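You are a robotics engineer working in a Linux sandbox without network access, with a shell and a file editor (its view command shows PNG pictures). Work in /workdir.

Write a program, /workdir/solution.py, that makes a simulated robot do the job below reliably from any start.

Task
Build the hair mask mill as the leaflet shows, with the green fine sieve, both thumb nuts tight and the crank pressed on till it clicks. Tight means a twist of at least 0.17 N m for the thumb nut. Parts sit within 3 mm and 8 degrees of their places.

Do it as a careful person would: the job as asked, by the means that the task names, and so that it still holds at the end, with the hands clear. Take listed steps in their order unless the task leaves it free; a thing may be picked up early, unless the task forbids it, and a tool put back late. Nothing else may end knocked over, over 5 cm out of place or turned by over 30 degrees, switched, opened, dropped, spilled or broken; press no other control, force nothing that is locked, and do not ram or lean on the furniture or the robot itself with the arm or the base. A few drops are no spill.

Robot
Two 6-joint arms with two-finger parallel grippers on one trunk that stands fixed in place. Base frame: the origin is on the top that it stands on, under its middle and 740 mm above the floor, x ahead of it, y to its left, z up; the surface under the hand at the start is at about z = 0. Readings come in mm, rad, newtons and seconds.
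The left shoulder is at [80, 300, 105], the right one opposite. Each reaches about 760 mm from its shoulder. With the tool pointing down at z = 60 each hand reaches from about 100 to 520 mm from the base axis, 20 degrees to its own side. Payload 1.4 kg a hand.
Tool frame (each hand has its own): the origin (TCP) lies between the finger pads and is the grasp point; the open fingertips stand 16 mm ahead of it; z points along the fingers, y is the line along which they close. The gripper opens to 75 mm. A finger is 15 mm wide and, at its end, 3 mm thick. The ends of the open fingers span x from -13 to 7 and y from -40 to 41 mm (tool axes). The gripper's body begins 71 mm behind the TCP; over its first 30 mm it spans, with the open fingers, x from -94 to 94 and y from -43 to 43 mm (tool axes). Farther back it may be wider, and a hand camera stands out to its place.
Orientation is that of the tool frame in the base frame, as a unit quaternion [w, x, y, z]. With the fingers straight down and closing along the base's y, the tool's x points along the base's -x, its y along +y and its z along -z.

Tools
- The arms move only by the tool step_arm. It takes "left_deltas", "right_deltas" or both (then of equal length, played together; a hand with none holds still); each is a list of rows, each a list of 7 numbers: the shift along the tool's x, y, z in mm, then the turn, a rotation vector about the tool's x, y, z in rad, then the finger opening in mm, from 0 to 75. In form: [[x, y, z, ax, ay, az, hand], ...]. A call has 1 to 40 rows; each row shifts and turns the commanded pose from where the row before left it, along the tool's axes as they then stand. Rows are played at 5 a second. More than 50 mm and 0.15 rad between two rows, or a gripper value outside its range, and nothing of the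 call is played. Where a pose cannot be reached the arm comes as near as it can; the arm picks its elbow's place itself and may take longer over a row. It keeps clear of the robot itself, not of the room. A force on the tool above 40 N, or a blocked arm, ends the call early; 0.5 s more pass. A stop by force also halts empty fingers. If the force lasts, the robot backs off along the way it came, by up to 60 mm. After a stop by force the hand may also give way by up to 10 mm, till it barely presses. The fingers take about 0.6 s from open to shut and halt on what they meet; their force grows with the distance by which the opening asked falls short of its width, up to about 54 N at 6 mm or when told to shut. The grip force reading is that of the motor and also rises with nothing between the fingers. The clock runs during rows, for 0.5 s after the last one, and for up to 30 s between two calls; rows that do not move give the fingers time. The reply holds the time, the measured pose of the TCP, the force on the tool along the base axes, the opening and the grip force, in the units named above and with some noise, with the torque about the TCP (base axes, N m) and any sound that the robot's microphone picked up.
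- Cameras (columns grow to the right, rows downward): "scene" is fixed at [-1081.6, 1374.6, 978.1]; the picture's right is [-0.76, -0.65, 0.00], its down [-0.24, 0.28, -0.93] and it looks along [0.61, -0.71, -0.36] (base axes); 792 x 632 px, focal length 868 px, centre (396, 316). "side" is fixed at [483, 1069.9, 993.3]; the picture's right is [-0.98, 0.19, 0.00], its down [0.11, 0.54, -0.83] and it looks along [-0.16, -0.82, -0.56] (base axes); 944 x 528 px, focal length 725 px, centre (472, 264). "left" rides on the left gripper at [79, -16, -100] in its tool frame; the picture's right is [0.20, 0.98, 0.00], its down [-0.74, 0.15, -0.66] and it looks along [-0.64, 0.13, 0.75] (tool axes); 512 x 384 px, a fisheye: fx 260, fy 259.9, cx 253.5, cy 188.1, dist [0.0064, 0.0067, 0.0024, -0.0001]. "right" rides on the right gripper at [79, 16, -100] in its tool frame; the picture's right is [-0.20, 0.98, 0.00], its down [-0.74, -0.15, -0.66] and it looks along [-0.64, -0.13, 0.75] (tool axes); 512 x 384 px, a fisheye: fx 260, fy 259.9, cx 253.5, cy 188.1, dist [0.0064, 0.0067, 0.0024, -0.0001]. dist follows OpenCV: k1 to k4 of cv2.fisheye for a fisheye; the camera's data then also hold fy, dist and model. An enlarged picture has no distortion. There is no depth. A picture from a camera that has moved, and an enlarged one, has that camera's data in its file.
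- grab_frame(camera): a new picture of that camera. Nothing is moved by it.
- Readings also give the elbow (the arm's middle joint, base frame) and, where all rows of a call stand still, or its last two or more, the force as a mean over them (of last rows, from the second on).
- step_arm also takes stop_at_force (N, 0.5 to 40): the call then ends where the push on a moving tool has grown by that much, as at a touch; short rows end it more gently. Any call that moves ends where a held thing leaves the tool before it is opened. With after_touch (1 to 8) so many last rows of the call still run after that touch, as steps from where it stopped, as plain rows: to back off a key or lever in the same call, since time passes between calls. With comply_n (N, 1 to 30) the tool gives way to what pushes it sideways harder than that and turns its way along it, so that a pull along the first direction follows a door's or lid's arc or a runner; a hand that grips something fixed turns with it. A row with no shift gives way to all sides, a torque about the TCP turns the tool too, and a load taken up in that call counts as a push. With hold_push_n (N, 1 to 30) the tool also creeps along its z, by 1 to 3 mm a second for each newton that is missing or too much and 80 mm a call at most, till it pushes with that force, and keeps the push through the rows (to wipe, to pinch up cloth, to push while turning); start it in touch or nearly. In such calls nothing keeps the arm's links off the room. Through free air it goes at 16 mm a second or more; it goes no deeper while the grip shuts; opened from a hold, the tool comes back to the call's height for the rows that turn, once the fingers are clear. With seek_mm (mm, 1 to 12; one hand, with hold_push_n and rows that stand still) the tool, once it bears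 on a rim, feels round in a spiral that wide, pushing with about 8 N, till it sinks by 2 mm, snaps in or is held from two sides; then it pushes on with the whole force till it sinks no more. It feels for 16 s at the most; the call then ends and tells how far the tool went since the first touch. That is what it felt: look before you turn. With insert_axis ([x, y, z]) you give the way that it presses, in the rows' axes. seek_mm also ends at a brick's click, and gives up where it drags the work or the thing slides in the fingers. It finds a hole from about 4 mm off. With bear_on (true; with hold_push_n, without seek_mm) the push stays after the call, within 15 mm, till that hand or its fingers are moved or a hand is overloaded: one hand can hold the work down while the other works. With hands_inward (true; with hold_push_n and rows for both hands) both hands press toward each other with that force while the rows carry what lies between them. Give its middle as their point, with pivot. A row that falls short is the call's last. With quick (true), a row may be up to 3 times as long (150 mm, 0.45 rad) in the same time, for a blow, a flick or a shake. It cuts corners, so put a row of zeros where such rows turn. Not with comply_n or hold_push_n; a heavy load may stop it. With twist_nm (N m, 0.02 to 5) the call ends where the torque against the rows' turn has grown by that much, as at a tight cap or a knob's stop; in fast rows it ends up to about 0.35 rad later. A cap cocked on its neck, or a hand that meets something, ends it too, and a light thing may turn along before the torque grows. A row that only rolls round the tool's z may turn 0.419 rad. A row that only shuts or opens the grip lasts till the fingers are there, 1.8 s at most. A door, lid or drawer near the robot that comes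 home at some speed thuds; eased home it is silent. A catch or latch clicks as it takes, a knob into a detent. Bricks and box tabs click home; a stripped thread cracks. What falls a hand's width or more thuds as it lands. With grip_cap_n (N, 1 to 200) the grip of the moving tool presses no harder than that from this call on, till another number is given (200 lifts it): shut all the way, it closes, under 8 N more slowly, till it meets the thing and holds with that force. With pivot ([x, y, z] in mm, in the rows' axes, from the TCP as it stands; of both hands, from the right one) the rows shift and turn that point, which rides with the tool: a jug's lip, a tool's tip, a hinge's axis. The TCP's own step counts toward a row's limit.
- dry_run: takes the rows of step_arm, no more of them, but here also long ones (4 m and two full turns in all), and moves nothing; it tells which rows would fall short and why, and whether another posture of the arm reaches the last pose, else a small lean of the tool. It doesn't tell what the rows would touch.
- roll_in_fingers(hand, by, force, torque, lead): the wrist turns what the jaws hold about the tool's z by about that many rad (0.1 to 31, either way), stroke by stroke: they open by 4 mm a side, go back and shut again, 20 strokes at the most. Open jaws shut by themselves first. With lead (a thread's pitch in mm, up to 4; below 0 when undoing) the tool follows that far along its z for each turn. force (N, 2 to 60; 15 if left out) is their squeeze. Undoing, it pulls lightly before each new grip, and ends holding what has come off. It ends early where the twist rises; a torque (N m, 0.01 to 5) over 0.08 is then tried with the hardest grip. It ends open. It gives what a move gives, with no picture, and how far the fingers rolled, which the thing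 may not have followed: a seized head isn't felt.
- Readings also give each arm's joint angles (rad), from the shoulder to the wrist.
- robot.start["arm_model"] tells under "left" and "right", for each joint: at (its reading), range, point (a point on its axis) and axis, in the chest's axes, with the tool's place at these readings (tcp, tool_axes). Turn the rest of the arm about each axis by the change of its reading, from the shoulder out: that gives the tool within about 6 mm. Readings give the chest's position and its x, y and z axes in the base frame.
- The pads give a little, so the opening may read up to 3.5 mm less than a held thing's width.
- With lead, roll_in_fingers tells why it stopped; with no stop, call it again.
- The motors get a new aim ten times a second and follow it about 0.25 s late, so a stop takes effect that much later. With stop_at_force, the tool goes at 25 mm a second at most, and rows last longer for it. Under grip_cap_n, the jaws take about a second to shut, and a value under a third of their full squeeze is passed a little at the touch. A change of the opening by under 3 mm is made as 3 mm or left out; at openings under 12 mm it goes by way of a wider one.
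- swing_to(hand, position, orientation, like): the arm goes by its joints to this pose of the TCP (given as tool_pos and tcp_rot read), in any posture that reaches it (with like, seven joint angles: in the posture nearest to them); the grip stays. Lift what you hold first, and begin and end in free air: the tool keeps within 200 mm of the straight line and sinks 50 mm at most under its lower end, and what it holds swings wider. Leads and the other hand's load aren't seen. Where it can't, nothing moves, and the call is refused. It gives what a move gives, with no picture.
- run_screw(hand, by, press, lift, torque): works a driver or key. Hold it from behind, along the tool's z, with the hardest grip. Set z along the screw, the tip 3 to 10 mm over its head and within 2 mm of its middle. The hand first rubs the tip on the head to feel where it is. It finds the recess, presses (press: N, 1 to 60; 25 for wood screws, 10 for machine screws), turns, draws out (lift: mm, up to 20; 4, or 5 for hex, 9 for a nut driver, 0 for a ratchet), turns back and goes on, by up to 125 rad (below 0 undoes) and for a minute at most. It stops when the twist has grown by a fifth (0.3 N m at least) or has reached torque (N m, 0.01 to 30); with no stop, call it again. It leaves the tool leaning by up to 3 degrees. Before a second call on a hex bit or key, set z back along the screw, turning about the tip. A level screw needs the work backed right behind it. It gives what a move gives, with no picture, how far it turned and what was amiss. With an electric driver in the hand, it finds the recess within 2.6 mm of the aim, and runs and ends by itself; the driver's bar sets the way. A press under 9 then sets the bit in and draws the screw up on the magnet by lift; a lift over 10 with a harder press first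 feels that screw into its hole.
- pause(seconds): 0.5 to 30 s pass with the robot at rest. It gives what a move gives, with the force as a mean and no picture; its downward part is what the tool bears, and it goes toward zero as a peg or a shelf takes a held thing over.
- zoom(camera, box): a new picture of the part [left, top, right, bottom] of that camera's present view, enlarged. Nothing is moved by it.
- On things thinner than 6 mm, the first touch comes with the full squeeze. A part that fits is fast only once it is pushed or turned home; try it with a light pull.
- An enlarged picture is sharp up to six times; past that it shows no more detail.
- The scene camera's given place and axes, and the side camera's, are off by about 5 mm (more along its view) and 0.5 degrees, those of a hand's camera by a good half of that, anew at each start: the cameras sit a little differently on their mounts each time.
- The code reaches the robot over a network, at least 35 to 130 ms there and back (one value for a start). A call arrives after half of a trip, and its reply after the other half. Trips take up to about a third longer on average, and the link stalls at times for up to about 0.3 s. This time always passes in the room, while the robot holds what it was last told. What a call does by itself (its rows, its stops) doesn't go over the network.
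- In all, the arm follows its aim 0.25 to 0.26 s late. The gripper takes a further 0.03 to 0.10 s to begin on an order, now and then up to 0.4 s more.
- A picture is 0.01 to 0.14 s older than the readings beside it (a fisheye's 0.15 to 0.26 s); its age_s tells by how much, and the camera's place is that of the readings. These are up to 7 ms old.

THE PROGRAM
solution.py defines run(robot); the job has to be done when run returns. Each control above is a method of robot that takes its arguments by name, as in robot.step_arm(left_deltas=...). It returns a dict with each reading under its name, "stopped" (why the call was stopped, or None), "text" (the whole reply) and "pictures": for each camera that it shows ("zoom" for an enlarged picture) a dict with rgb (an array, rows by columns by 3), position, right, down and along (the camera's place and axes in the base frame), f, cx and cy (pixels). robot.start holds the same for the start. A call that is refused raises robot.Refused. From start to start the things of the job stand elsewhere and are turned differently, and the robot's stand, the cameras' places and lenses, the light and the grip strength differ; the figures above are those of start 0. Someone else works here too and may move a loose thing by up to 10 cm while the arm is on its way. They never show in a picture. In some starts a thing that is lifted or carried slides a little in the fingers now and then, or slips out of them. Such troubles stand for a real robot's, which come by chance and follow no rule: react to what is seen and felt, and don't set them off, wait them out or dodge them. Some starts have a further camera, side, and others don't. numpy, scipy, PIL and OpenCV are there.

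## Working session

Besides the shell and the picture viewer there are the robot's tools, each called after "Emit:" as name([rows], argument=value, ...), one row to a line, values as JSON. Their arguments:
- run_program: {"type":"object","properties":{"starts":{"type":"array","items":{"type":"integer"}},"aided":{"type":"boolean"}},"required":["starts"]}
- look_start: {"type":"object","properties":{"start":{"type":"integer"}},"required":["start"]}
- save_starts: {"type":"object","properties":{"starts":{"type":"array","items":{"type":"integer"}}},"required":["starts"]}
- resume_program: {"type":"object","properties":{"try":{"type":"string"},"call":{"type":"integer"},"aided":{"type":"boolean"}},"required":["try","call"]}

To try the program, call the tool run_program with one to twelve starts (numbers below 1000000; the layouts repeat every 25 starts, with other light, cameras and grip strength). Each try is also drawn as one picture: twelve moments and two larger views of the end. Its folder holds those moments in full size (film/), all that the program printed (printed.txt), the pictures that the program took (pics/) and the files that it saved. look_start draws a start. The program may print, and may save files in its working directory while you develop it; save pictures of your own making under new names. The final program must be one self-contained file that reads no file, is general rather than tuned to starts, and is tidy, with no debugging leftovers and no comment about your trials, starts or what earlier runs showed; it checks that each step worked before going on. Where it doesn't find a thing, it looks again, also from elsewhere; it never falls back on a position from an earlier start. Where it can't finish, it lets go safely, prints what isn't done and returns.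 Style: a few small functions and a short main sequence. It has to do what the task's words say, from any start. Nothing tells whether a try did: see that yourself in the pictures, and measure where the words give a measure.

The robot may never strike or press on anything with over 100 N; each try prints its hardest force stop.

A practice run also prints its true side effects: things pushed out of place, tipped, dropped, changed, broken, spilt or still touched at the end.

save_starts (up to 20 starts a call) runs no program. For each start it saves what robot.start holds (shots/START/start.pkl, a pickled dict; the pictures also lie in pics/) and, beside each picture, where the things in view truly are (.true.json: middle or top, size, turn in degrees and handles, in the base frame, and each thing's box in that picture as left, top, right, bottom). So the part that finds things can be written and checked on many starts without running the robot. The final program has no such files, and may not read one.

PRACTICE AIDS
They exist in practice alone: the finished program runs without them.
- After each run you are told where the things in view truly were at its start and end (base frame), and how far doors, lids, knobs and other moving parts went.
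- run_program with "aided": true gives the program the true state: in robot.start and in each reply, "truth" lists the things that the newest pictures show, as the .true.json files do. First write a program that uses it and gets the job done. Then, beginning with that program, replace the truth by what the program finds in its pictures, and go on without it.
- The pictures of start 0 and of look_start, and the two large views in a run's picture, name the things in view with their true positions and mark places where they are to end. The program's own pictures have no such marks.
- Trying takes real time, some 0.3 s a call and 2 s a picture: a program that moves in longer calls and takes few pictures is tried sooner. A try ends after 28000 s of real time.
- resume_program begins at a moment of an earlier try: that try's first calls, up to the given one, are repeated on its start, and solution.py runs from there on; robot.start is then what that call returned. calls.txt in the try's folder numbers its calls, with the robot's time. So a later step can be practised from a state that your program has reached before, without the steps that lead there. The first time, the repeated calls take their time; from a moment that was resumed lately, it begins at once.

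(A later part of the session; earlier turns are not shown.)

```bash
cd /workdir && cat src/4_filter.py src/5_arm.py
```

```text
# ---------------------------------------------------------------- estimation

def spread(*sigmas):
    """Standard deviations of a pose, given in mm and degrees."""
    return np.array(sigmas) * [1, 1, 1, DEG, DEG, DEG]


class Filter:
    """A Kalman filter over corrections x to the arms' readings and to the poses of the parts."""

    def __init__(self):
        self.x, self.P = np.zeros(0), np.zeros((0, 0))

    def add(self, sigmas):
        self.x, self.P = np.r_[self.x, 0 * sigmas], block_diag(self.P, np.diag(sigmas ** 2))
        return np.arange(len(self.x))[-len(sigmas):]

    def loosen(self, slots, sigmas):
        self.P[slots, slots] += sigmas ** 2

    def fade(self, slots, keep, sigmas):
        """Keep a share of what is known and draw the rest anew."""
        self.x[slots] *= keep
        self.P[slots] *= keep
        self.P[:, slots] *= keep
        self.loosen(slots, sigmas * np.sqrt(1 - keep ** 2))

    def predict(self, model, slots, x):
        """A pose that depends on some slots of x, and its Jacobian."""
        T, pick = model(x), np.eye(len(x))[slots]
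        return T, slopes(lambda v: untwist(inv(T) @ model(x + v @ pick)), np.zeros(len(slots))) @ pick

    def update(self, model, slots, fit, noise):
        """Take in what the edges in a picture say about a pose."""
        x = self.x
        for _ in range(3):
            T, J = self.predict(model, slots, x)
            gain = self.P @ J.T @ np.linalg.inv(np.eye(6) + fit.information @ (J @ self.P @ J.T + noise))
            x, last = self.x + gain @ (fit.pull - fit.information @ (untwist(inv(fit.pose) @ T) + J @ (self.x - x))), x
            if norm((J @ (x - last))[3:]) < .5 * DEG:
                break
        P = self.P - gain @ fit.information @ J @ self.P
        self.x, self.P = x, (P + P.T) / 2

    def insist(self, model, slots, sigmas):
        """Take in that a pose is about the identity."""
        self.update(model, slots, Fit(np.eye(4), 1., np.diag(sigmas ** -2), np.zeros(6)), np.zeros((6, 6)))
# ---------------------------------------------------------------- arms
# Joints: azimuth, shoulder, elbow, wrist pitch, wrist side and roll.

LIMITS = np.array([[-2.58, -1.536, .6, -1.536, -1.535, -2.059], [2.58, 2.059, 3.054, 1.536, 1.535, 2.059]])
FLANGE = turn("y", np.pi / 2) @ shift(44, 0, 166.3)
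STIFFNESS = np.array([80, 80, 80, 40, 10, 10]) * 1e3
FRICTION = np.array([.42, 1.1, 1.05, .87, .8, .75]) * DEG
JOINT_ERROR = np.array([1, 1, 1, 3, 2, 2.5]) * DEG
JOINT_PLAY = np.array([.15, .2, .2, .2, .15, .15]) * DEG
BASE_ERROR = spread(8, 4, 4, .4, .6, .5)
MOUNT_ERROR = spread(1.8, 1.8, 4, .25, .25, .25)
SUBSETS = np.array(list(itertools.product((0, 1), repeat=6))[1:])


def links(side, q):
    """The frames of the upper arm, the forearm, the wrist and the tool."""
    upper = shift(60, 300 * side, 105) @ turn("z", q[0]) @ shift(20) @ turn("y", q[1])
    fore = upper @ shift(z=264) @ turn("y", q[2] - np.pi / 2)
    wrist = fore @ shift(245, 0, 60) @ turn("y", q[3])
    return upper, fore, wrist, wrist @ shift(74) @ turn("z", q[4]) @ turn("x", q[5]) @ FLANGE


def joints(side, tool):
    """The joint angles that put the tool at a pose, or None."""
    flange = tool @ inv(FLANGE)
    x, y, z = flange[:3, 3] - [60, 300 * side, 105]
    azimuth = np.arctan2(y, x)
    M = turn("z", -azimuth) @ flange
    pitch = np.arctan2(-M[2, 0], M[0, 0])
    r, z = np.hypot(x, y) - 20 - 74 * np.cos(pitch), z + 74 * np.sin(pitch)
    forearm = np.hypot(245, 60)
    cosine = (r * r + z * z - 264 ** 2 - forearm ** 2) / (2 * 264 * forearm)
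    if abs(cosine) > 1:
        return None
    bend = np.arccos(cosine)
    shoulder = np.arctan2(r, z) - np.arctan2(forearm * np.sin(bend), 264 + forearm * cosine)
    elbow = bend + np.arctan2(60, 245)
    return np.array([azimuth, shoulder, elbow, pitch - shoulder - elbow + np.pi / 2,
                     np.arcsin(np.clip(M[1, 0], -1, 1)), np.arctan2(-M[1, 2], M[1, 1])])


def between(a, b, step):
    """Evenly spaced joint angles after a, up to b."""
    count = max(1, int(np.ceil(norm(b - a) / step)))
    return [a + (b - a) * k / count for k in range(1, count + 1)]


class Arm:
    """One arm as its motors see it, with a joint servo that works against the friction."""

    def __init__(self, robot, name, side, belief):
        self.robot, self.name, self.side, self.belief = robot, name, side, belief
        self.errors = np.array([belief.add(e) for e in (JOINT_ERROR, JOINT_PLAY, BASE_ERROR, MOUNT_ERROR)])
        self.slots, self.seen_at = self.errors.ravel(), np.zeros(6)
        self.lag, self.kick = np.array([-FRICTION, FRICTION]), np.full((2, 6), .15 * DEG)
        self.sounds, self.played = [], 0
        self.read(robot.start)
        self.opening = min(self.width, 75.)
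        start = robot.start["pictures"][name]
        camera = shift(*start["position"])
        camera[:3, :3] = Rotation.from_matrix(np.c_[start["right"], start["down"], start["along"]]).as_matrix()
        self.mount, self.lens = inv(self.tool(self.q)) @ camera, Picture(start, self)
        self.anchor(self.q)

    def tool(self, q):
        """Where the motors believe the tool to be."""
        return links(self.side, q)[3]

    def base(self, x):
        return about((60, 300 * self.side, 0), twist(x[self.errors[2]]))

    def frames(self, x, q):
        """Where the links truly are at these readings."""
        return self.base(x) @ links(self.side, q + x[self.errors[0]] + x[self.errors[1]])

    def pose(self, x=None, q=None):
        return self.frames(self.belief.x if x is None else x, self.q if q is None else q)[3]

    def camera(self, x, q=None):
        return self.pose(x, q) @ self.mount @ twist(x[self.errors[3]])

    def reading(self, tool):
        """The readings at which the tool truly has a pose, or None."""
        x = self.belief.x
        q = joints(self.side, inv(self.base(x)) @ tool)
        return None if q is None else q - x[self.errors[0]] - x[self.errors[1]]

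    def leeway(self, q):
        """How far some readings are from their nearest limit."""
        return -1. if q is None else min((q - self.limits[0]).min(), (self.limits[1] - q).min())

    def reach(self, tool):
        """Like reading, but the tool leans outward where the wrist cannot bend or the elbow cannot stretch enough."""
        axis = unit(np.cross(tool[:3, 3] - [60, 300 * self.side, 0], [0, 0, 1]))

        def leaning(angle):
            q = self.reading(about(tool[:3, 3], twist([0, 0, 0, *axis * angle])) @ tool)
            return q, q is not None and min(q[2] - self.limits[0, 2], self.limits[1, 3] - q[3]) > 1.5 * DEG

        (q, enough), low, high = leaning(0), 0, 32 * DEG
        if not enough:
            while high - low > .3 * DEG:
                middle = (low + high) / 2
                low, high = (low, middle) if leaning(middle)[1] else (middle, high)
            q = leaning(high)[0]
        return q if self.leeway(q) > 0 else None

    def drift(self, q):
        """What is known of the joints' play fades as they move."""
        self.belief.fade(self.errors[1], np.exp(-np.sqrt(norm(q - self.seen_at)) * 1.5), JOINT_PLAY)
        self.seen_at = q

    def read(self, reply):
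        """Take the joint angles from the readings; the tool's position is the finest of them."""
        T = shift(*reply[self.name + "_tool_pos"])
        T[:3, :3] = Rotation.from_quat(np.roll(reply[self.name + "_tcp_rot"], -1)).as_matrix()
        self.angles = list(reply[self.name + "_joint angles"])
        q = (np.delete(self.angles, 2) - [0, 0, 0, 0, np.pi / 2, 0]) * [-self.side, 1, 1, 1, self.side, -self.side]
        weight = np.array([1, 1, 1, .01, .01, .01]) ** -1. * 10
        J = slopes(lambda v: untwist(inv(T) @ self.tool(v)) * weight, q)
        self.q = q - np.linalg.solve(J.T @ J + 1e6 * np.eye(6), J.T @ (untwist(inv(T) @ self.tool(q)) * weight))
        self.width, self.torque = reply[self.name + "_gripper_width"], reply[self.name + "_torque"][2]
        self.sounds += [str(reply["heard"])] if "heard" in reply else []
        outward = np.array([[-1], [1]])  # a joint whose reading is off meets its true stop early
        self.limits = LIMITS - outward * np.clip(outward * self.belief.x[self.errors[0]] - DEG, 0, 6 * DEG)
        self.drift(self.q)

    def anchor(self, *aims):
        """Set the first aim that is accepted in absolute terms; rows only count from the last aim, and their errors add up."""
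        for q in aims:
            self.aim, self.played = np.clip(q, LIMITS[0] + DEG, LIMITS[1] - DEG), 0
            T = self.tool(self.aim)
            orientation = np.roll(Rotation.from_matrix(T[:3, :3]).as_quat(), 1).tolist()
            with contextlib.suppress(self.robot.Refused):
                return self.read(self.robot.swing_to(hand=self.name, position=T[:3, 3].tolist(),
                                                     orientation=orientation, like=self.angles))

    def renew_aim(self):
        if self.played > 40 and self.leeway(self.aim) > DEG:
            self.anchor(self.aim)

    def rows(self, path, opening):
        return [[*untwist(inv(self.tool(a)) @ self.tool(b)).tolist(), opening] for a, b in zip(path, path[1:])]

    def allows(self, corners, opening):
        """Whether the robot would let the arm go through some joint angles without meeting itself."""
        corners = [self.aim, *np.clip(corners, LIMITS[0] + DEG, LIMITS[1] - DEG)]
        step = max(.08, norm(np.diff(corners, axis=0), axis=1).sum() / (40 - len(corners)))
        path = [self.aim] + [q for a, b in zip(corners, corners[1:]) for q in between(a, b, step)]
        with contextlib.suppress(self.robot.Refused):
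            return "fall short" not in self.robot.dry_run(**{self.name + "_deltas": self.rows(path, float(opening))})["text"]
        return True

    def send(self, aims, opening=None, **options):
        """Play joint aims, one to a row."""
        self.opening = self.opening if opening is None else float(np.clip(opening, 0, 75))
        path = [self.aim]
        for aim in np.clip(aims, LIMITS[0] + .2 * DEG, LIMITS[1] - .2 * DEG):
            row = self.rows([path[-1], aim], 0)[0]
            path += between(path[-1], aim, norm(aim - path[-1]) / max(norm(row[:3]) / 45, norm(row[3:]) / .14, .5) + 1e-9)
        for k in range(0, len(path) - 1, 40):
            reply = self.robot.step_arm(**{self.name + "_deltas": self.rows(path[k:k + 41], self.opening)}, **options)
            self.read(reply)
            self.aim, self.played = path[k:k + 41][-1], self.played + len(path[k + 1:k + 41])
            stopped = reply["stopped"] or "out of reach" in reply["text"] and "out of reach"
            if stopped:
                self.anchor(*path[:norm(path - self.q, axis=1).argmin()][-2:-5:-1], self.q)
                raise Trouble(f"the {self.name} arm was stopped: {stopped}")

    def lead(self, motion, least=.1 * DEG):
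        """How far the aim has to be ahead of each joint for a motion; the middle of its play for none."""
        return np.where(motion > least, self.lag[1], np.where(motion < -least, self.lag[0], self.lag.mean(0)))

    def follow(self, corners, opening=None, speed=.13, ease=.012, learn=True, **options):
        """Move through a list of joint angles, ease off at the end, and learn how far each joint trails."""
        if any(q is None for q in corners):
            raise Trouble(f"the {self.name} arm cannot reach that far")
        corners = np.array([self.q, *corners])
        marks = np.r_[0, np.cumsum(norm(np.diff(corners, axis=0), axis=1))]
        left = [0., ease]
        while left[-1] < marks[-1]:
            left.append(left[-1] + min(speed, ease + .6 * left[-1]))
        path = np.array([np.interp(marks[-1] - np.array(left[::-1]), marks, column) for column in corners.T]).T
        heading, aims = np.zeros(6), []
        for k in range(1, len(path)):
            ahead = path[min(k + 2, len(path) - 1)] - path[k - 1]
            heading = np.where(abs(ahead) > .1 * DEG, ahead, heading)
            aims.append(path[k] + self.lead(heading))
        self.send(aims + aims[-1:], opening, **options)
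        if learn:
            self.renew_aim()
            short = np.clip(path[-1] - self.q, -.5 * DEG, .5 * DEG) * (heading != 0)
            self.lag += np.where([heading < 0, heading > 0], .5, .2) * short

    def glide(self, *tools, **options):
        """Move the tool slowly along straight lines."""
        path = []
        for a, b in zip((self.pose(), *tools), tools):
            step = untwist(inv(a) @ b)
            count = int(max(norm(step[:3]) / 12, norm(step[3:]) / .1)) + 1
            path += [self.reach(a @ twist(step * k / count)) for k in range(1, count + 1)]
        self.follow(path, **{"speed": .05, **options})

    def rise(self, height):
        """Lift the tool straight up by a height, or as far as it goes."""
        tops = [shift(z=z) @ self.pose() for z in np.arange(height, 0, -5)]
        self.glide(*[top for top in tops if self.reach(top) is not None][:1])

    def nudge(self, step):
        """Move some joints a little with a short pulse; the friction then holds them."""
        goal, ways = self.q + step, np.array([step < 0, step > 0])
        pulse = goal + self.lead(step, 0) + np.sign(step) * (self.kick * ways).sum(0)
        self.send([pulse, pulse, goal + self.lag.mean(0)])
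        self.kick += ways * .6 * np.clip(np.sign(step) * (goal - self.q), -.4 * DEG, .4 * DEG)
        self.kick = np.clip(self.kick, -.6 * DEG, 1.2 * DEG)

    def error(self, q, goal, nose, weights):
        """How far a point that rides with the tool, and the tool's turn, are from where a goal pose has them."""
        T = self.pose(None, q)
        return np.r_[apply(T - goal, nose), untwist(T @ inv(goal))[3:]] * weights

    def miss(self, *target):
        return norm(self.error(self.q, *target))

    def settle(self, goal, nose, weights, tolerance):
        """Nudge the joints towards a goal pose, as few at a time as will do, since each one scatters."""
        misses, kick = [], self.kick.copy()
        while len(misses) < 16:
            miss = self.error(self.q, goal, nose, weights)
            misses.append(norm(miss))
            if misses[-1] < tolerance:
                break
            if len(misses) > 3 and min(misses[-3:]) > max(.8 * misses[0], 2 * tolerance):
                self.kick = kick  # the hand touches something, so these nudges say nothing about the friction
                break
            self.renew_aim()
            J = slopes(lambda q: self.error(q, goal, nose, weights), self.q)
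            steps = [-np.linalg.solve(M.T @ M + 400 * np.eye(6), M.T @ miss) for M in J * SUBSETS[:, None]]
            self.nudge(min(steps, key=lambda step: norm(miss + J @ step) ** 2 + norm(J * (step != 0) * .12 * DEG) ** 2
                           + 1e3 * (self.leeway(self.q + step) < min(DEG, self.leeway(self.q)))))

    def press(self, force):
        """Push straight down through the give of the joints."""
        J = slopes(lambda q: untwist(self.pose(None, q) @ inv(self.pose())), self.q)
        J[:3] = slopes(lambda q: self.pose(None, q)[:3, 3], self.q)
        aim = self.q - J[2] * force / STIFFNESS + self.lead(np.linalg.solve(J, -np.eye(6)[2] * 2))
        self.send(between(self.aim, aim, .015) + [aim] * 2)

    def relax(self):
        """Aim at where the joints are."""
        self.send(between(self.aim, self.q + self.lag.mean(0), .04))

    def grip(self, opening, **options):
        """Move the fingers while the joints stay where they are."""
        self.relax()
        self.send([self.aim] * 2, opening, **options)

    def picture(self, points=None):
        """A plain picture, or an enlarged one round some points."""
        if points is None:
            return Picture(self.robot.grab_frame(camera=self.name)["pictures"][self.name], self)
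        pixels = self.lens.project(apply(inv(self.camera(self.belief.x)), points))
        half = np.clip(np.ptp(pixels, axis=0).max() / 2 + 14, 44, 150)
        centre = np.clip((pixels.min(0) + pixels.max(0)) / 2, half, self.lens.size - half)
        return self.zoom(np.r_[centre - half, centre + half])

    def zoom(self, frame):
        return Picture(self.robot.zoom(camera=self.name, box=[int(v) for v in frame])["pictures"]["zoom"], self)
```

```bash
cd /workdir && cat src/6_scene.py src/7_planning.py
```

```text
# ---------------------------------------------------------------- the scene

MODEL_ERROR = np.diag(spread(.1, .1, .1, .1, .1, .1) ** 2)
FAIR_FIT, GOOD_FIT = .33, .42
CELLS = np.moveaxis(np.mgrid[-20:760:10, -880:760:10, 4:480:10], 0, -1).astype(float)
ON_TABLE, ASKEW = spread(100, 100, .2, .15, .15, 20), spread(8, 8, 8, 8, 8, 8)
WORKPLACE = np.array([300., -100, 0])


class Part:
    """A part of the mill. It lies on the table, or its parent is the stand or the arm that holds it."""

    def __init__(self, kind, belief):
        self.kind, self.shape, self.belief = kind, kind.shape, belief
        self.own, self.parent, self.place, self.score = belief.add(ON_TABLE), None, None, 1.
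        self.size = belief.add(np.array([.15 / min(self.shape.radius, 50)]))
        self.members, self.noise = [self], MODEL_ERROR
        self.near, self.fallen, self.searches = WORKPLACE, False, 0

    @property
    def rests(self):
        return self.kind.rests + self.kind.falls if self.fallen else self.kind.rests

    @property
    def slots(self):
        return np.r_[self.own, self.parent.slots] if self.parent else self.own

    def pose(self, x=None):
        x = self.belief.x if x is None else x
        T = about(apply(self.place, self.kind.shape.middle), twist(x[self.own])) @ self.place
        return self.parent.pose(x) @ T if self.parent else T

    def put(self, parent, place, sigmas):
        self.parent, self.place = parent, place
        self.belief.fade(self.own, 0, sigmas)

    def hand_over(self, parent, sigmas):
        """Tie the part to another parent where it is, and allow for a little movement."""
        belief = self.belief
        T, before = belief.predict(self.pose, self.slots, belief.x)
        self.parent, self.place, belief.x[self.own] = parent, inv(parent.pose()) @ T if parent else T, 0
        after, F = belief.predict(self.pose, self.slots, belief.x)[1], np.eye(len(belief.x))
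        F[self.own] += np.linalg.solve(after[:, self.own], before - after)
        belief.P = F @ belief.P @ F.T
        belief.loosen(self.own, sigmas)

    def seen_in(self, picture):
        """The part's pose in a camera's frame as a function of the corrections, and the slots that matter."""
        def model(x):
            T = inv(picture.arm.camera(x, picture.q)) @ self.pose(x)
            return shift(*apply(T, self.shape.middle) * -x[self.size]) @ T

        return model, np.union1d(picture.arm.slots, np.r_[self.slots, self.size])

    def centre(self, T):
        return apply(T, self.shape.middle)

    def gap(self, T, U):
        return norm(apply(T - U, [[0, 0, 0], [0, 0, 20], self.shape.middle]), axis=1).max()

    def twin(self, T, reference):
        """Of the poses that look the same as T, the one nearest to the reference."""
        R = inv(T) @ reference
        angle = np.arctan2(R[1, 0] - R[0, 1], R[0, 0] + R[1, 1])
        step = 2 * np.pi / self.kind.folds if self.kind.folds else 1e-6
        return T @ turn("z", np.round(angle / step) * step)


def patches(tint):
    """The outline of each tinted patch, and how far it reaches in the directions of the compass."""
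    for level in (.5, .75, 1, 1.25, 1.5):
        mask = cv2.morphologyEx((tint > level).astype(np.uint8), cv2.MORPH_CLOSE, np.ones((3, 3)))
        outlines, nesting = cv2.findContours(mask, cv2.RETR_CCOMP, cv2.CHAIN_APPROX_NONE)
        for k, outline in enumerate(outlines):
            if len(outline) > 14 and nesting[0, k, 3] < 0:
                yield (outline[:, 0] @ COMPASS.T).max(0) + .5, outline


def share_around(mask, outline):
    """How much of a band round an outline lies in a mask."""
    inside = cv2.fillConvexPoly(np.zeros(mask.shape, np.uint8), cv2.convexHull(outline), 1)
    return mask[cv2.dilate(inside, np.ones((17, 17))) > cv2.dilate(inside, np.ones((7, 7)))].mean()


def guesses(part, picture):
    """(Quality, pose) for each way that the part on the table would explain a patch of its colour."""
    camera, ground = picture.arm.camera(part.belief.x, picture.q), picture.wood(-.25)
    tint = part.kind.tint(*picture.colours)
    ground |= part.fallen and (KIT[0].tint(*picture.colours) > .5) & (tint < .3)
    for reach, outline in patches(tint):
        pixel = reach @ COMPASS * 2 / len(COMPASS)
        ray, reach = camera[:3, :3] @ picture.ray(pixel), reach - COMPASS @ pixel
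        for rest in part.rests:
            middle = apply(rest, part.shape.patch).mean(0)
            distance = (middle[2] - camera[2, 3]) / min(ray[2], -.01)
            if distance > 700 or not .3 < reach.mean() * distance / picture.focal[0] / part.shape.radius < 1.5:
                continue
            spot = camera[:3, 3] + distance * ray - [0, 0, middle[2]]
            poses = np.array([shift(*spot) @ turn("z", a) @ shift(-middle[0], -middle[1]) @ rest
                              for a in np.arange(0, 360, 6) * DEG])
            seen = inv(camera) @ poses
            points = part.shape.patch @ seen[:, :3, :3].transpose(0, 2, 1) + seen[:, None, :3, 3]
            miss = (picture.project(points) @ COMPASS.T).max(1) - COMPASS @ pixel - reach
            off = miss @ COMPASS * 2 / len(COMPASS)
            miss -= off @ COMPASS.T
            error = np.hypot(miss.std(1), .4 * miss.mean(1)) / (.6 + .04 * reach.mean())
            lopsided = part.kind.folds == 1 or abs(rest[2, 2]) < .9
            for k in {error[:30].argmin(), 30 + error[30:].argmin()} if lopsided else [error.argmin()]:
                back = camera[:3, :3] @ picture.ray(pixel - off[k])
                move = back * distance * ray[2] / back[2] - distance * ray
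                if error[k] < 2:
                    yield share_around(ground, outline) * np.exp(-.5 * error[k] ** 2), shift(*move) @ poses[k]


class Scene:
    """The arms and the parts, and what the cameras tell about them."""

    def __init__(self, robot):
        self.belief = Filter()
        self.arms = [Arm(robot, "right", -1, self.belief), Arm(robot, "left", 1, self.belief)]
        self.parts = [Part(kind, self.belief) for kind in KIT]
        self.stand, self.mill_score, self.shunned = self.parts[0], 1., []
        self.room, self.free = np.full(CELLS.shape[:3], 99.), np.zeros(CELLS.shape[:3], bool)

    def known(self):
        lost = [part for part in self.parts if part.place is None]
        return [part for part in self.parts if part not in lost and part.parent not in lost]

    def mounted(self):
        return [part for part in self.parts if part is self.stand or part.parent is self.stand]

    def screens(self, picture, part):
        """What may hide a part in a picture, with its pose in the camera's frame."""
        x = self.belief.x
        eye, tool = inv(picture.arm.camera(x, picture.q)), picture.arm.pose(x, picture.q)
        sight = unit(apply(eye @ part.pose(), part.shape.middle))
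        things = [(fingers(round(picture.width)), eye @ tool), (BODY, eye @ tool)]
        things += [(other.shape, eye @ other.pose()) for other in self.known() if other not in part.members]
        return [(shape, T) for shape, T in things
                if norm(np.cross(apply(T, shape.middle), sight)) < shape.radius + part.shape.radius]

    def fit(self, part, pictures, starts=()):
        """The best plausible fit of a part to pictures from one place, begun where it is expected and at starts."""
        pictures[0].arm.drift(pictures[0].q)
        expected, J = self.belief.predict(*part.seen_in(pictures[0]), self.belief.x)
        S = J @ self.belief.P @ J.T + MODEL_ERROR
        stiffness, screens = np.linalg.inv(S), self.screens(pictures[0], part)

        def surprise(T, slack):
            v = untwist(inv(expected) @ T)
            return v @ np.linalg.solve(S + np.diag(slack ** 2), v)

        reach = np.clip(2 * np.sqrt(np.trace(S[:3, :3]) / 2), 1.5, min(6, part.shape.radius / 4))
        starts = [expected] + [part.twin(expected @ inv(part.pose()) @ T, expected) for T in starts]
        fits = [fit_edges(pictures, part.shape, T, expected, stiffness, screens, reach)
                for T in starts if surprise(T, spread(3, 3, 3, 3, 3, 6)) < 30]
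        return max((fit for fit in fits if surprise(fit.pose, np.zeros(6)) < 40),
                   key=lambda fit: fit.score, default=Fit(expected))

    def observe(self, part, pictures, starts=(), jump=None, doubt=.06, least=FAIR_FIT):
        """Correct the belief by a part's edges, allowing for a jump if that fits clearly better. Tells whether they were seen."""
        fit = self.fit(part, pictures, starts)
        if jump is not None and fit.score < max(part.score - .05, GOOD_FIT + .03):
            before = self.belief.P.copy()
            self.belief.loosen(part.own, jump)
            others = [shift(*step) @ part.pose() for step in np.r_[np.eye(3), -np.eye(3)] * jump[:3]]
            moved = self.fit(part, pictures, [*starts, *others])
            better = moved.score > max(fit.score + max(doubt, 1.2 / np.sqrt(moved.count)), GOOD_FIT)
            fit, self.belief.P = (moved, self.belief.P) if better else (fit, before)
        if fit.score > least:
            part.score = fit.score
            self.belief.update(*part.seen_in(pictures[0]), fit, part.noise)
        return fit.score > least

    def observe_mill(self, parts, pictures):
        """Observe the stand and parts on it as one thing, which is hard to mistake, then one by one. Tells whether it was seen."""
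        mill = copy.copy(self.stand)
        mill.shape = Shape([Placed(part.shape, inv(mill.pose()) @ part.pose()) for part in parts])
        mill.members, mill.noise, mill.score = parts, 25 * MODEL_ERROR, self.mill_score
        seen, self.mill_score = self.observe(mill, pictures, jump=NUDGED), mill.score
        for part in parts if seen else ():
            self.observe(part, pictures)
        return seen

    def sightings(self, part, picture, hints):
        """(Weight, pose) for each free place on the table where a picture seems to show a part."""
        others = [other.centre(other.pose()) for other in self.known() if other is not part and not other.parent]
        eye, tried, found = picture.arm.camera(self.belief.x, picture.q)[:3, 3], [], []
        for quality, T in sorted([*guesses(part, picture), *hints], key=lambda guess: -guess[0]):
            free = all(norm(part.centre(T) - centre) > 12 for centre in others)
            if quality > .1 and free and all(part.gap(T, U) > 8 for U in tried):
                tried.append(T)
                detail = picture.focal[0] / norm(part.centre(T) - eye)
                for sigmas in (ON_TABLE, ON_TABLE + ASKEW)[:1 + part.fallen]:
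                    part.put(None, T, sigmas)
                    fit = self.fit(part, [picture])
                    found.append((np.sqrt(quality * detail) * (fit.score - GOOD_FIT) * (fit.count > 25), T))
        return [(weight, T) for weight, T in found if weight > 0]

    def find(self, part, pictures):
        """Search pictures for a part on the table and take the place that they agree on most."""
        hints, near = [], max(12, .4 * part.shape.radius)
        if part.place is not None:
            centre = part.centre(part.pose())
            hints = [(.3, part.pose())] + [(.25, shift(*(centre - part.centre(rest))[:2]) @ rest) for rest in part.rests]
        found = [self.sightings(part, picture, hints) for picture in pictures]
        ranked = [(weight + sum(max((w for w, U in some if part.gap(T, U) < near), default=0) for some in found), k, T)
                  for k, some in enumerate(found) for weight, T in some]
        part.place, part.score = None, 1.
        if ranked:
            _, first, T = max(ranked, key=lambda entry: entry[0])
            part.put(None, part.twin(T, turn("z", -90 * DEG)) if part is self.stand else T, ON_TABLE)
            for k in sorted(range(len(pictures)), key=lambda k: (k != first, not found[k])):
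                self.observe(part, [pictures[k]], [U for _, U in found[k]], ASKEW if part.fallen and k == first else None)
        return bool(ranked)

    def balance(self, pictures):
        """Learn the colour that each camera sees the wood in."""
        spots = box(np.arange(100, 450, 10), np.arange(-300, 300, 10), [0])
        for arm in self.arms:
            colours = []
            for picture in (picture for picture in pictures if picture.arm is arm):
                X = apply(inv(arm.camera(self.belief.x, picture.q)), spots)
                colours += list(picture.rgb[tuple(picture.project(X[picture.shows(X)]).astype(int).T[::-1])])
            colours = np.array(colours, float)
            arm.wood = np.median(colours[colours[:, 1] > .7 * np.percentile(colours[:, 1], 75)], 0)

    def meet_fingers(self, picture):
        """Learn how a camera sits on its hand from a picture of the open fingers."""
        arm = picture.arm

        def model(x):
            return inv(arm.mount @ twist(x[arm.errors[3]]))

        expected, J = self.belief.predict(model, arm.errors[3], self.belief.x)
        stiffness = np.linalg.inv(J @ self.belief.P @ J.T + MODEL_ERROR)
        fit = max((fit_edges([picture], fingers(round(picture.width, 1)), shift(*off) @ expected, expected, stiffness, (), 2.5)
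                   for off in box((-3, 0, 3), (-3, 0, 3), (-5, 0, 5))), key=lambda fit: fit.score)
        if fit.score > .36:
            self.belief.update(model, arm.errors[3], fit, 9 * MODEL_ERROR)
        return fit.score > .36

    def carve(self, pictures):
        """Map the other things in the room: they may be wherever no camera saw past to the bare table."""
        cells, free = CELLS, self.free
        for picture in pictures:
            X = apply(inv(picture.arm.camera(self.belief.x, picture.q)), cells[:, :, :30])
            shown = picture.shows(X)
            free[:, :, :30][shown] |= picture.table()[tuple(picture.project(X[shown]).astype(int).T[::-1])]
        footprints = np.concatenate([apply(part.pose(), part.shape.points)[:, :2] for part in self.known()])
        free[cKDTree(footprints).query(cells[:, :, 0, :2])[0] < 28] = True
        x, y, z = np.moveaxis(cells, -1, 0)
        free |= (x < 140) & (abs(y) < 400) & (z > 110) & ((abs(y) > 25) | (x > 45 - .3 * z))  # over the robot's own feet
        solid = ~np.logical_or.accumulate(free, axis=2)
        self.room = 10 * np.where(solid, 1 - distance_transform_edt(solid), distance_transform_edt(~solid))

    def clearance(self, points):
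        """How far some points are from the other things in the room."""
        return map_coordinates(self.room, (points - CELLS[0, 0, 0]).T / 10, order=1, mode="nearest")
# ---------------------------------------------------------------- planning

def balls(xs, ys, zs, radius):
    return np.array([(*centre, radius) for centre in box(xs, ys, zs)], float)


LINK_BALLS = (balls([0], [0], (170, 220, 264), 42), balls((50, 100, 150, 200, 245), [0], [60], 36),
              np.r_[balls((0, 40, 74), [0], [0], 36), balls([74], [0], (45, 80), 32)])
BODY_BALLS = np.r_[balls((-80, -55, -30, -5), (-38, -13, 13, 38), [-85], 14), balls((40, 65), (-10, 10), [-105], 15),
                   balls([92], (-16, 16), [-112], 19), balls([-44], [0], (-115, -145), 32)]
FINGER_PLANES = [block.hull.equations for block in finger_blocks(1, 0)]
RAISED, PARKED = np.array([[0, -.6, 1.95, 1.3, 0, 0], [0, -.6, 1.4, 1.4, 0, 0]])
TRUNK = [[(35, 0, 29), (-139, 0, 409)], [(0, 0, 0), (0, 0, 20)], *(box([64], (224 * s, 376 * s), [40]) for s in (1, -1))]
SHOULDER = np.eye(6)[1]
BLOCKED, DETOUR = 30, 5
HOVER = 4
HEADING_STEP = 7 * DEG
SHUN_RANGE = spread(20, 20, 20, 13, 13, 13)


def outreach(q):
    """How far ahead of the arm's upright axis the wrist ends; it cannot be steered across that axis."""
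    return (links(0, q * [0, 1, 1, 1, 0, 0])[3] @ inv(FLANGE))[0, 3] - 60


def folding(side, q):
    """About how far the hand is from where the robot stops it before its mast, its feet or its own upper arm."""
    upper, _, _, tool = links(side, q)
    X = apply(tool, [*box((-79, -6), (-50, 50), [-60]), *box([-6], (-32, 32), [-9]), (87, -19 * side, -112), (-50, 0, -254)])
    rods = np.array([*TRUNK, apply(upper, [[-3, 0, 0], [-34, 0, 262]])])
    along, X = rods[:, 1] - rods[:, 0], X[:, None] - rods[:, 0]
    share = np.clip((X * along).sum(2) / (along ** 2).sum(1), 0, 1)
    return (norm(X - share[..., None] * along, axis=2) - [42, 75, 57, 57, 68]).min()


class Space:
    """What an arm has to keep clear of while it handles a part."""

    def __init__(self, scene, arm, part=None):
        self.scene, self.arm = scene, arm
        lying = [other for other in scene.known() if other is not part and other.parent is not arm]
        self.points = np.concatenate([apply(other.pose(), other.shape.points[::2]) for other in lying] + [[[0, 0, -99]]])
        self.tree = cKDTree(self.points)
        self.partner = self.balls(scene.arms[arm is scene.arms[0]], PARKED, 40)[1]

    def balls(self, arm, q, opening):
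        """The tool's pose, and balls that cover the arm down to the roots of the fingers."""
        frames = arm.frames(self.scene.belief.x, q)
        hand = np.r_[BODY_BALLS, balls((-75, -50, -25, -2), (-opening / 2 - 15, opening / 2 + 15), [-66], 12)]
        return frames[3], np.concatenate([np.c_[apply(T, B[:, :3]), B[:, 3]] for T, B in zip(frames, (*LINK_BALLS, hand))])

    def crowding(self, q, opening, width, margin, load=np.zeros((0, 3))):
        """0 where the arm, its fingers between two openings and a load have room; BLOCKED where they touch."""
        tool, B = self.balls(self.arm, q, opening)
        X = apply(inv(tool), self.points[abs(self.points - tool[:3, 3]).max(1) < 100])
        X[:, 1] = abs(X[:, 1]) - np.clip(abs(X[:, 1]) - 1, width / 2, opening / 2)
        tips = apply(tool, np.r_[box((-6, 7), (-opening / 2 - 2, opening / 2 + 2), [FINGERTIP]), load])
        near = min((X @ E[:, :3].T + E[:, 3]).max(1).min(initial=99) for E in FINGER_PLANES)
        near = min(near, self.tree.query(tips, distance_upper_bound=50)[0].min())
        body = min((self.tree.query(B[:, :3], distance_upper_bound=90)[0] - B[:, 3]).min(), (B[:, 2] - B[:, 3]).min())
        room = min((self.scene.clearance(B[:, :3]) - B[:, 3]).min(), self.scene.clearance(tips).min())
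        partner = (norm(B[:, None, :3] - self.partner[:, :3], axis=2) - B[:, 3:] - self.partner[:, 3]).min()
        fold = folding(self.arm.side, q)
        ratios = np.array([near / margin, tips[:, 2].min() / margin if margin > 10 else 1, body / (margin + 12),
                           room / (margin + 15), partner / 60, fold / 30])
        risk = 6 * (fold < 5) + 12 * (margin > 10 and near < 6) + np.clip((8 - room) / 3, 0, 4)
        return 3 * (np.maximum(1 - ratios, 0) ** 2).sum() + risk + BLOCKED * (min(near, body, tips[:, 2].min()) < .3)

    def route(self, goal, opening):
        """Corners of a roomy way to some joint angles: up by the shoulder, across, and down or along the fingers."""
        load = np.vstack([np.zeros((0, 3))] + [apply(inv(self.arm.pose()) @ part.pose(), part.shape.points[::25])
                                               for part in self.scene.known() if part.parent is self.arm])
        start, lifts = self.arm.q, (0, .15, .3, .5)
        routes = [[start - a * SHOULDER, goal - b * SHOULDER, goal] for a in lifts for b in lifts]
        routes += [[start - a * SHOULDER, np.r_[start[0], RAISED[1:4], start[4:]], np.r_[goal[0], RAISED[1:4], goal[4:]],
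                    goal - a * SHOULDER, goal] for a in lifts[1:3]]
        behind = self.arm.reach(self.arm.pose(None, goal) @ shift(z=-70))
        routes += [[start - a * SHOULDER, behind - .3 * SHOULDER, behind, goal] for a in lifts[1:3] if behind is not None]

        def cost(route):
            path = [q for a, b in zip([start, *route], route) if norm(a - b) for q in between(a, b, .07)]
            return sum(.05 + self.crowding(q, opening, opening, 25, load) for q in path)

        routes = [route for route in routes if min(map(self.arm.leeway, route[1:])) > -DEG and min(map(outreach, route)) > 40]
        for route in sorted(routes, key=cost):
            if self.arm.allows(route, opening):
                return route
        raise Trouble(f"the {self.arm.name} arm finds no way")


@dataclass
class Hold:
    """An arm holding a part at a pose, which may be that of a seat on the stand. Let go, the part takes the pose rest."""
    arm: Arm
    grip: Grip
    pose: np.ndarray
    cost: float
    rest: np.ndarray = None
    seat: np.ndarray = None


def headroom(part, pose, grip):
    """How far the tool has to rise for the fingertips to clear a part."""
    return apply(pose, part.shape.points)[:, 2].max() - apply(pose @ grip.tool, [0, 0, FINGERTIP])[2] + 15


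def holds(spaces, part, pose, ways, rise=0):
    """For each (arm, grip), the best way to hold a part at a pose and to lift it all but straight by rise."""
    best, turns = {}, part.kind.folds or 24
    for arm, grip in ways:
        options = []
        for k in range(turns):
            rest = pose @ turn("z", 2 * np.pi * k / turns)
            T = rest @ grip.tilt if grip.tilt is not None and upright(rest) else rest
            q = arm.reading(T @ grip.tool)
            room = arm.leeway(q)
            if room > -3 * DEG and q[3] > 1 or room > 2 * DEG:
                room = min(room, arm.leeway(arm.reading(shift(z=rise) @ T @ grip.tool))) if rise else room
                options.append((grip.cost + 4 * max(1 - room / (12 * DEG), 0) ** 2 + .1 * norm(q[4:]) ** 2, T, rest))
        least = BLOCKED
        for cost, T, rest in sorted(options, key=lambda option: option[0]):
            cost += sum(weight * np.exp(-.5 * norm(untwist(inv(U) @ T @ grip.tool) / SHUN_RANGE) ** 2)
                        for other, U, weight in spaces[arm].scene.shunned if other is arm)
            if cost < least:
                qs = [arm.reach(shift(z=z) @ T @ grip.tool) for z in np.linspace(0, max(headroom(part, T, grip), rise + 15), 3)]
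                cost += max(BLOCKED if q is None else spaces[arm].crowding(q, grip.opening, grip.width, 6) for q in qs)
            if cost < least:
                least, best[arm, grip] = cost, Hold(arm, grip, T, cost, rest)
    return best


def leading(options, count):
    """The cheapest few holds of each arm."""
    keys = sorted(options, key=lambda key: options[key].cost)
    return {key: options[key] for arm in {arm for arm, _ in keys} for key in [k for k in keys if k[0] is arm][:count]}


def cheapest(picks, puts):
    """The best pair of holds with one arm and grip, and its cost."""
    pairs = [(picks[key].cost + puts[key].cost, picks[key], puts[key]) for key in picks if key in puts]
    return min(pairs, key=lambda pair: pair[0], default=(np.inf, None, None))


def upright(pose):
    return pose[2, 2] > .85


def raises(grip):
    """Whether a grip on a lying part can set it upright without the hand meeting the table."""
    return grip.tilt is not None and (grip.tilt @ grip.tool)[2, 2] < -.65


def free_seats(scene, part):
    taken = [other.place[:3, 3] for other in scene.mounted() if other is not part and other.kind is part.kind]
    return [seat for seat in part.kind.seats if all(norm(seat[:3, 3] - spot) > 20 for spot in taken)]


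def free_spots(space, part):
    """Places on the table with room for a part, those between it and the stand first."""
    scene = space.scene
    spots = np.array(box(np.arange(140, 520, 35), np.arange(-560, 400, 35), [4]), float)
    room = np.minimum(scene.clearance(spots), cKDTree(space.points * [1, 1, 0]).query(spots)[0]) - part.shape.radius
    way = norm(spots - part.pose()[:3, 3], axis=1) + 1.5 * norm(spots - scene.stand.pose()[:3, 3], axis=1)
    order = np.argsort(way - 6 * np.minimum(room, 60))
    return spots[order[room[order] > 18]] * [1, 1, 0]


def detour(spaces, part, picks, rest, goals, best):
    """Better a (cost, pick, put) by a stop on the table, in a rest from which one of the goal holds follows."""
    picks, goals = leading(picks, 4), leading(goals, 4)
    least = [min(hold.cost for hold in options.values()) for options in (picks, goals)]
    for count, spot in enumerate(free_spots(next(iter(spaces.values())), part)[:80]):
        if best[0] < sum(least) + DETOUR + 1 + count / 6:
            break
        for yaw in np.arange(0, 360 / (part.kind.folds or 12) if upright(rest) else 360, 30) * DEG:
            pose = shift(*spot) @ turn("z", yaw) @ shift(*-apply(rest, part.shape.middle)[:2]) @ rest
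            cost, pick, put = cheapest(picks, holds(spaces, part, pose, picks))
            if cost + DETOUR + least[1] < best[0]:
                cost += DETOUR + min(cheapest(holds(spaces, part, pose, goals), goals)[0], least[1] + BLOCKED)
                best = min(best, (cost, pick, put), key=lambda option: option[0])
    return best


def plan(scene, part):
    """How to pick a part and where to put it: on a seat, or else on the table from where it can go on. Or None."""
    spaces, pose, puts = {arm: Space(scene, arm, part) for arm in scene.arms}, part.pose(), {}
    ways, spares, tumbles = (list(itertools.product(scene.arms, grips))
                             for grips in (part.kind.grips, part.kind.spares, part.kind.tumbles))
    picks = holds(spaces, part, pose, ways + spares if upright(pose) else tumbles)
    for seat in free_seats(scene, part):
        for key, hold in holds(spaces, part, scene.stand.pose() @ seat, ways, part.kind.mouths[0][0] + HOVER).items():
            hold.seat = seat
            puts[key] = min(hold, puts.get(key, hold), key=lambda hold: hold.cost)
    if not picks or not puts:
        return None
    raising = {key: hold for key, hold in picks.items() if upright(pose) or raises(key[1])}
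    best = detour(spaces, part, raising, np.eye(4), puts, cheapest(picks, puts)) if raising else (np.inf, None, None)
    if not upright(pose):
        side = max((rest for rest in part.rests if abs(rest[2, 2]) < .9), key=lambda rest: rest[2, :3] @ pose[2, :3])
        goals = {(arm, grip): Hold(arm, grip, None, 2 * DETOUR) for arm, grip in tumbles
                 if raises(grip) and (side @ grip.tool)[2, 2] < 0}
        best = detour(spaces, part, picks, side, goals, best)
    return best[1] and best[1:]


def longest_stroke(scene, nut):
    """The hold and the headings of the longest roomy clockwise turn round a nut on its stud."""
    options = []
    for arm, grip in itertools.product(scene.arms, nut.kind.grips):
        space, centre = Space(scene, arm, nut), nut.pose()[:3, 3]
        headings = np.arctan2(centre[1] - 300 * arm.side, centre[0] - 60) + np.arange(15, -16, -1) * HEADING_STEP
        qs = [arm.reading(shift(*centre) @ turn("z", heading) @ grip.tool) for heading in headings]
        roomy = [arm.leeway(q) > 3 * DEG and space.crowding(q, grip.opening, grip.width, 3) < 1.5 for q in qs]
        for ok, run in itertools.groupby(range(len(qs)), roomy.__getitem__):
            run = list(run)
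            if ok and len(run) > 4:
                sway = np.ptp([qs[k][:3] for k in run], axis=0).sum()
                options.append((Hold(arm, grip, None, 15 * sway - len(run)), headings[run]))
    if not options:
        raise Trouble("no room to turn the thumb nut")
    return min(options, key=lambda option: option[0].cost)
```

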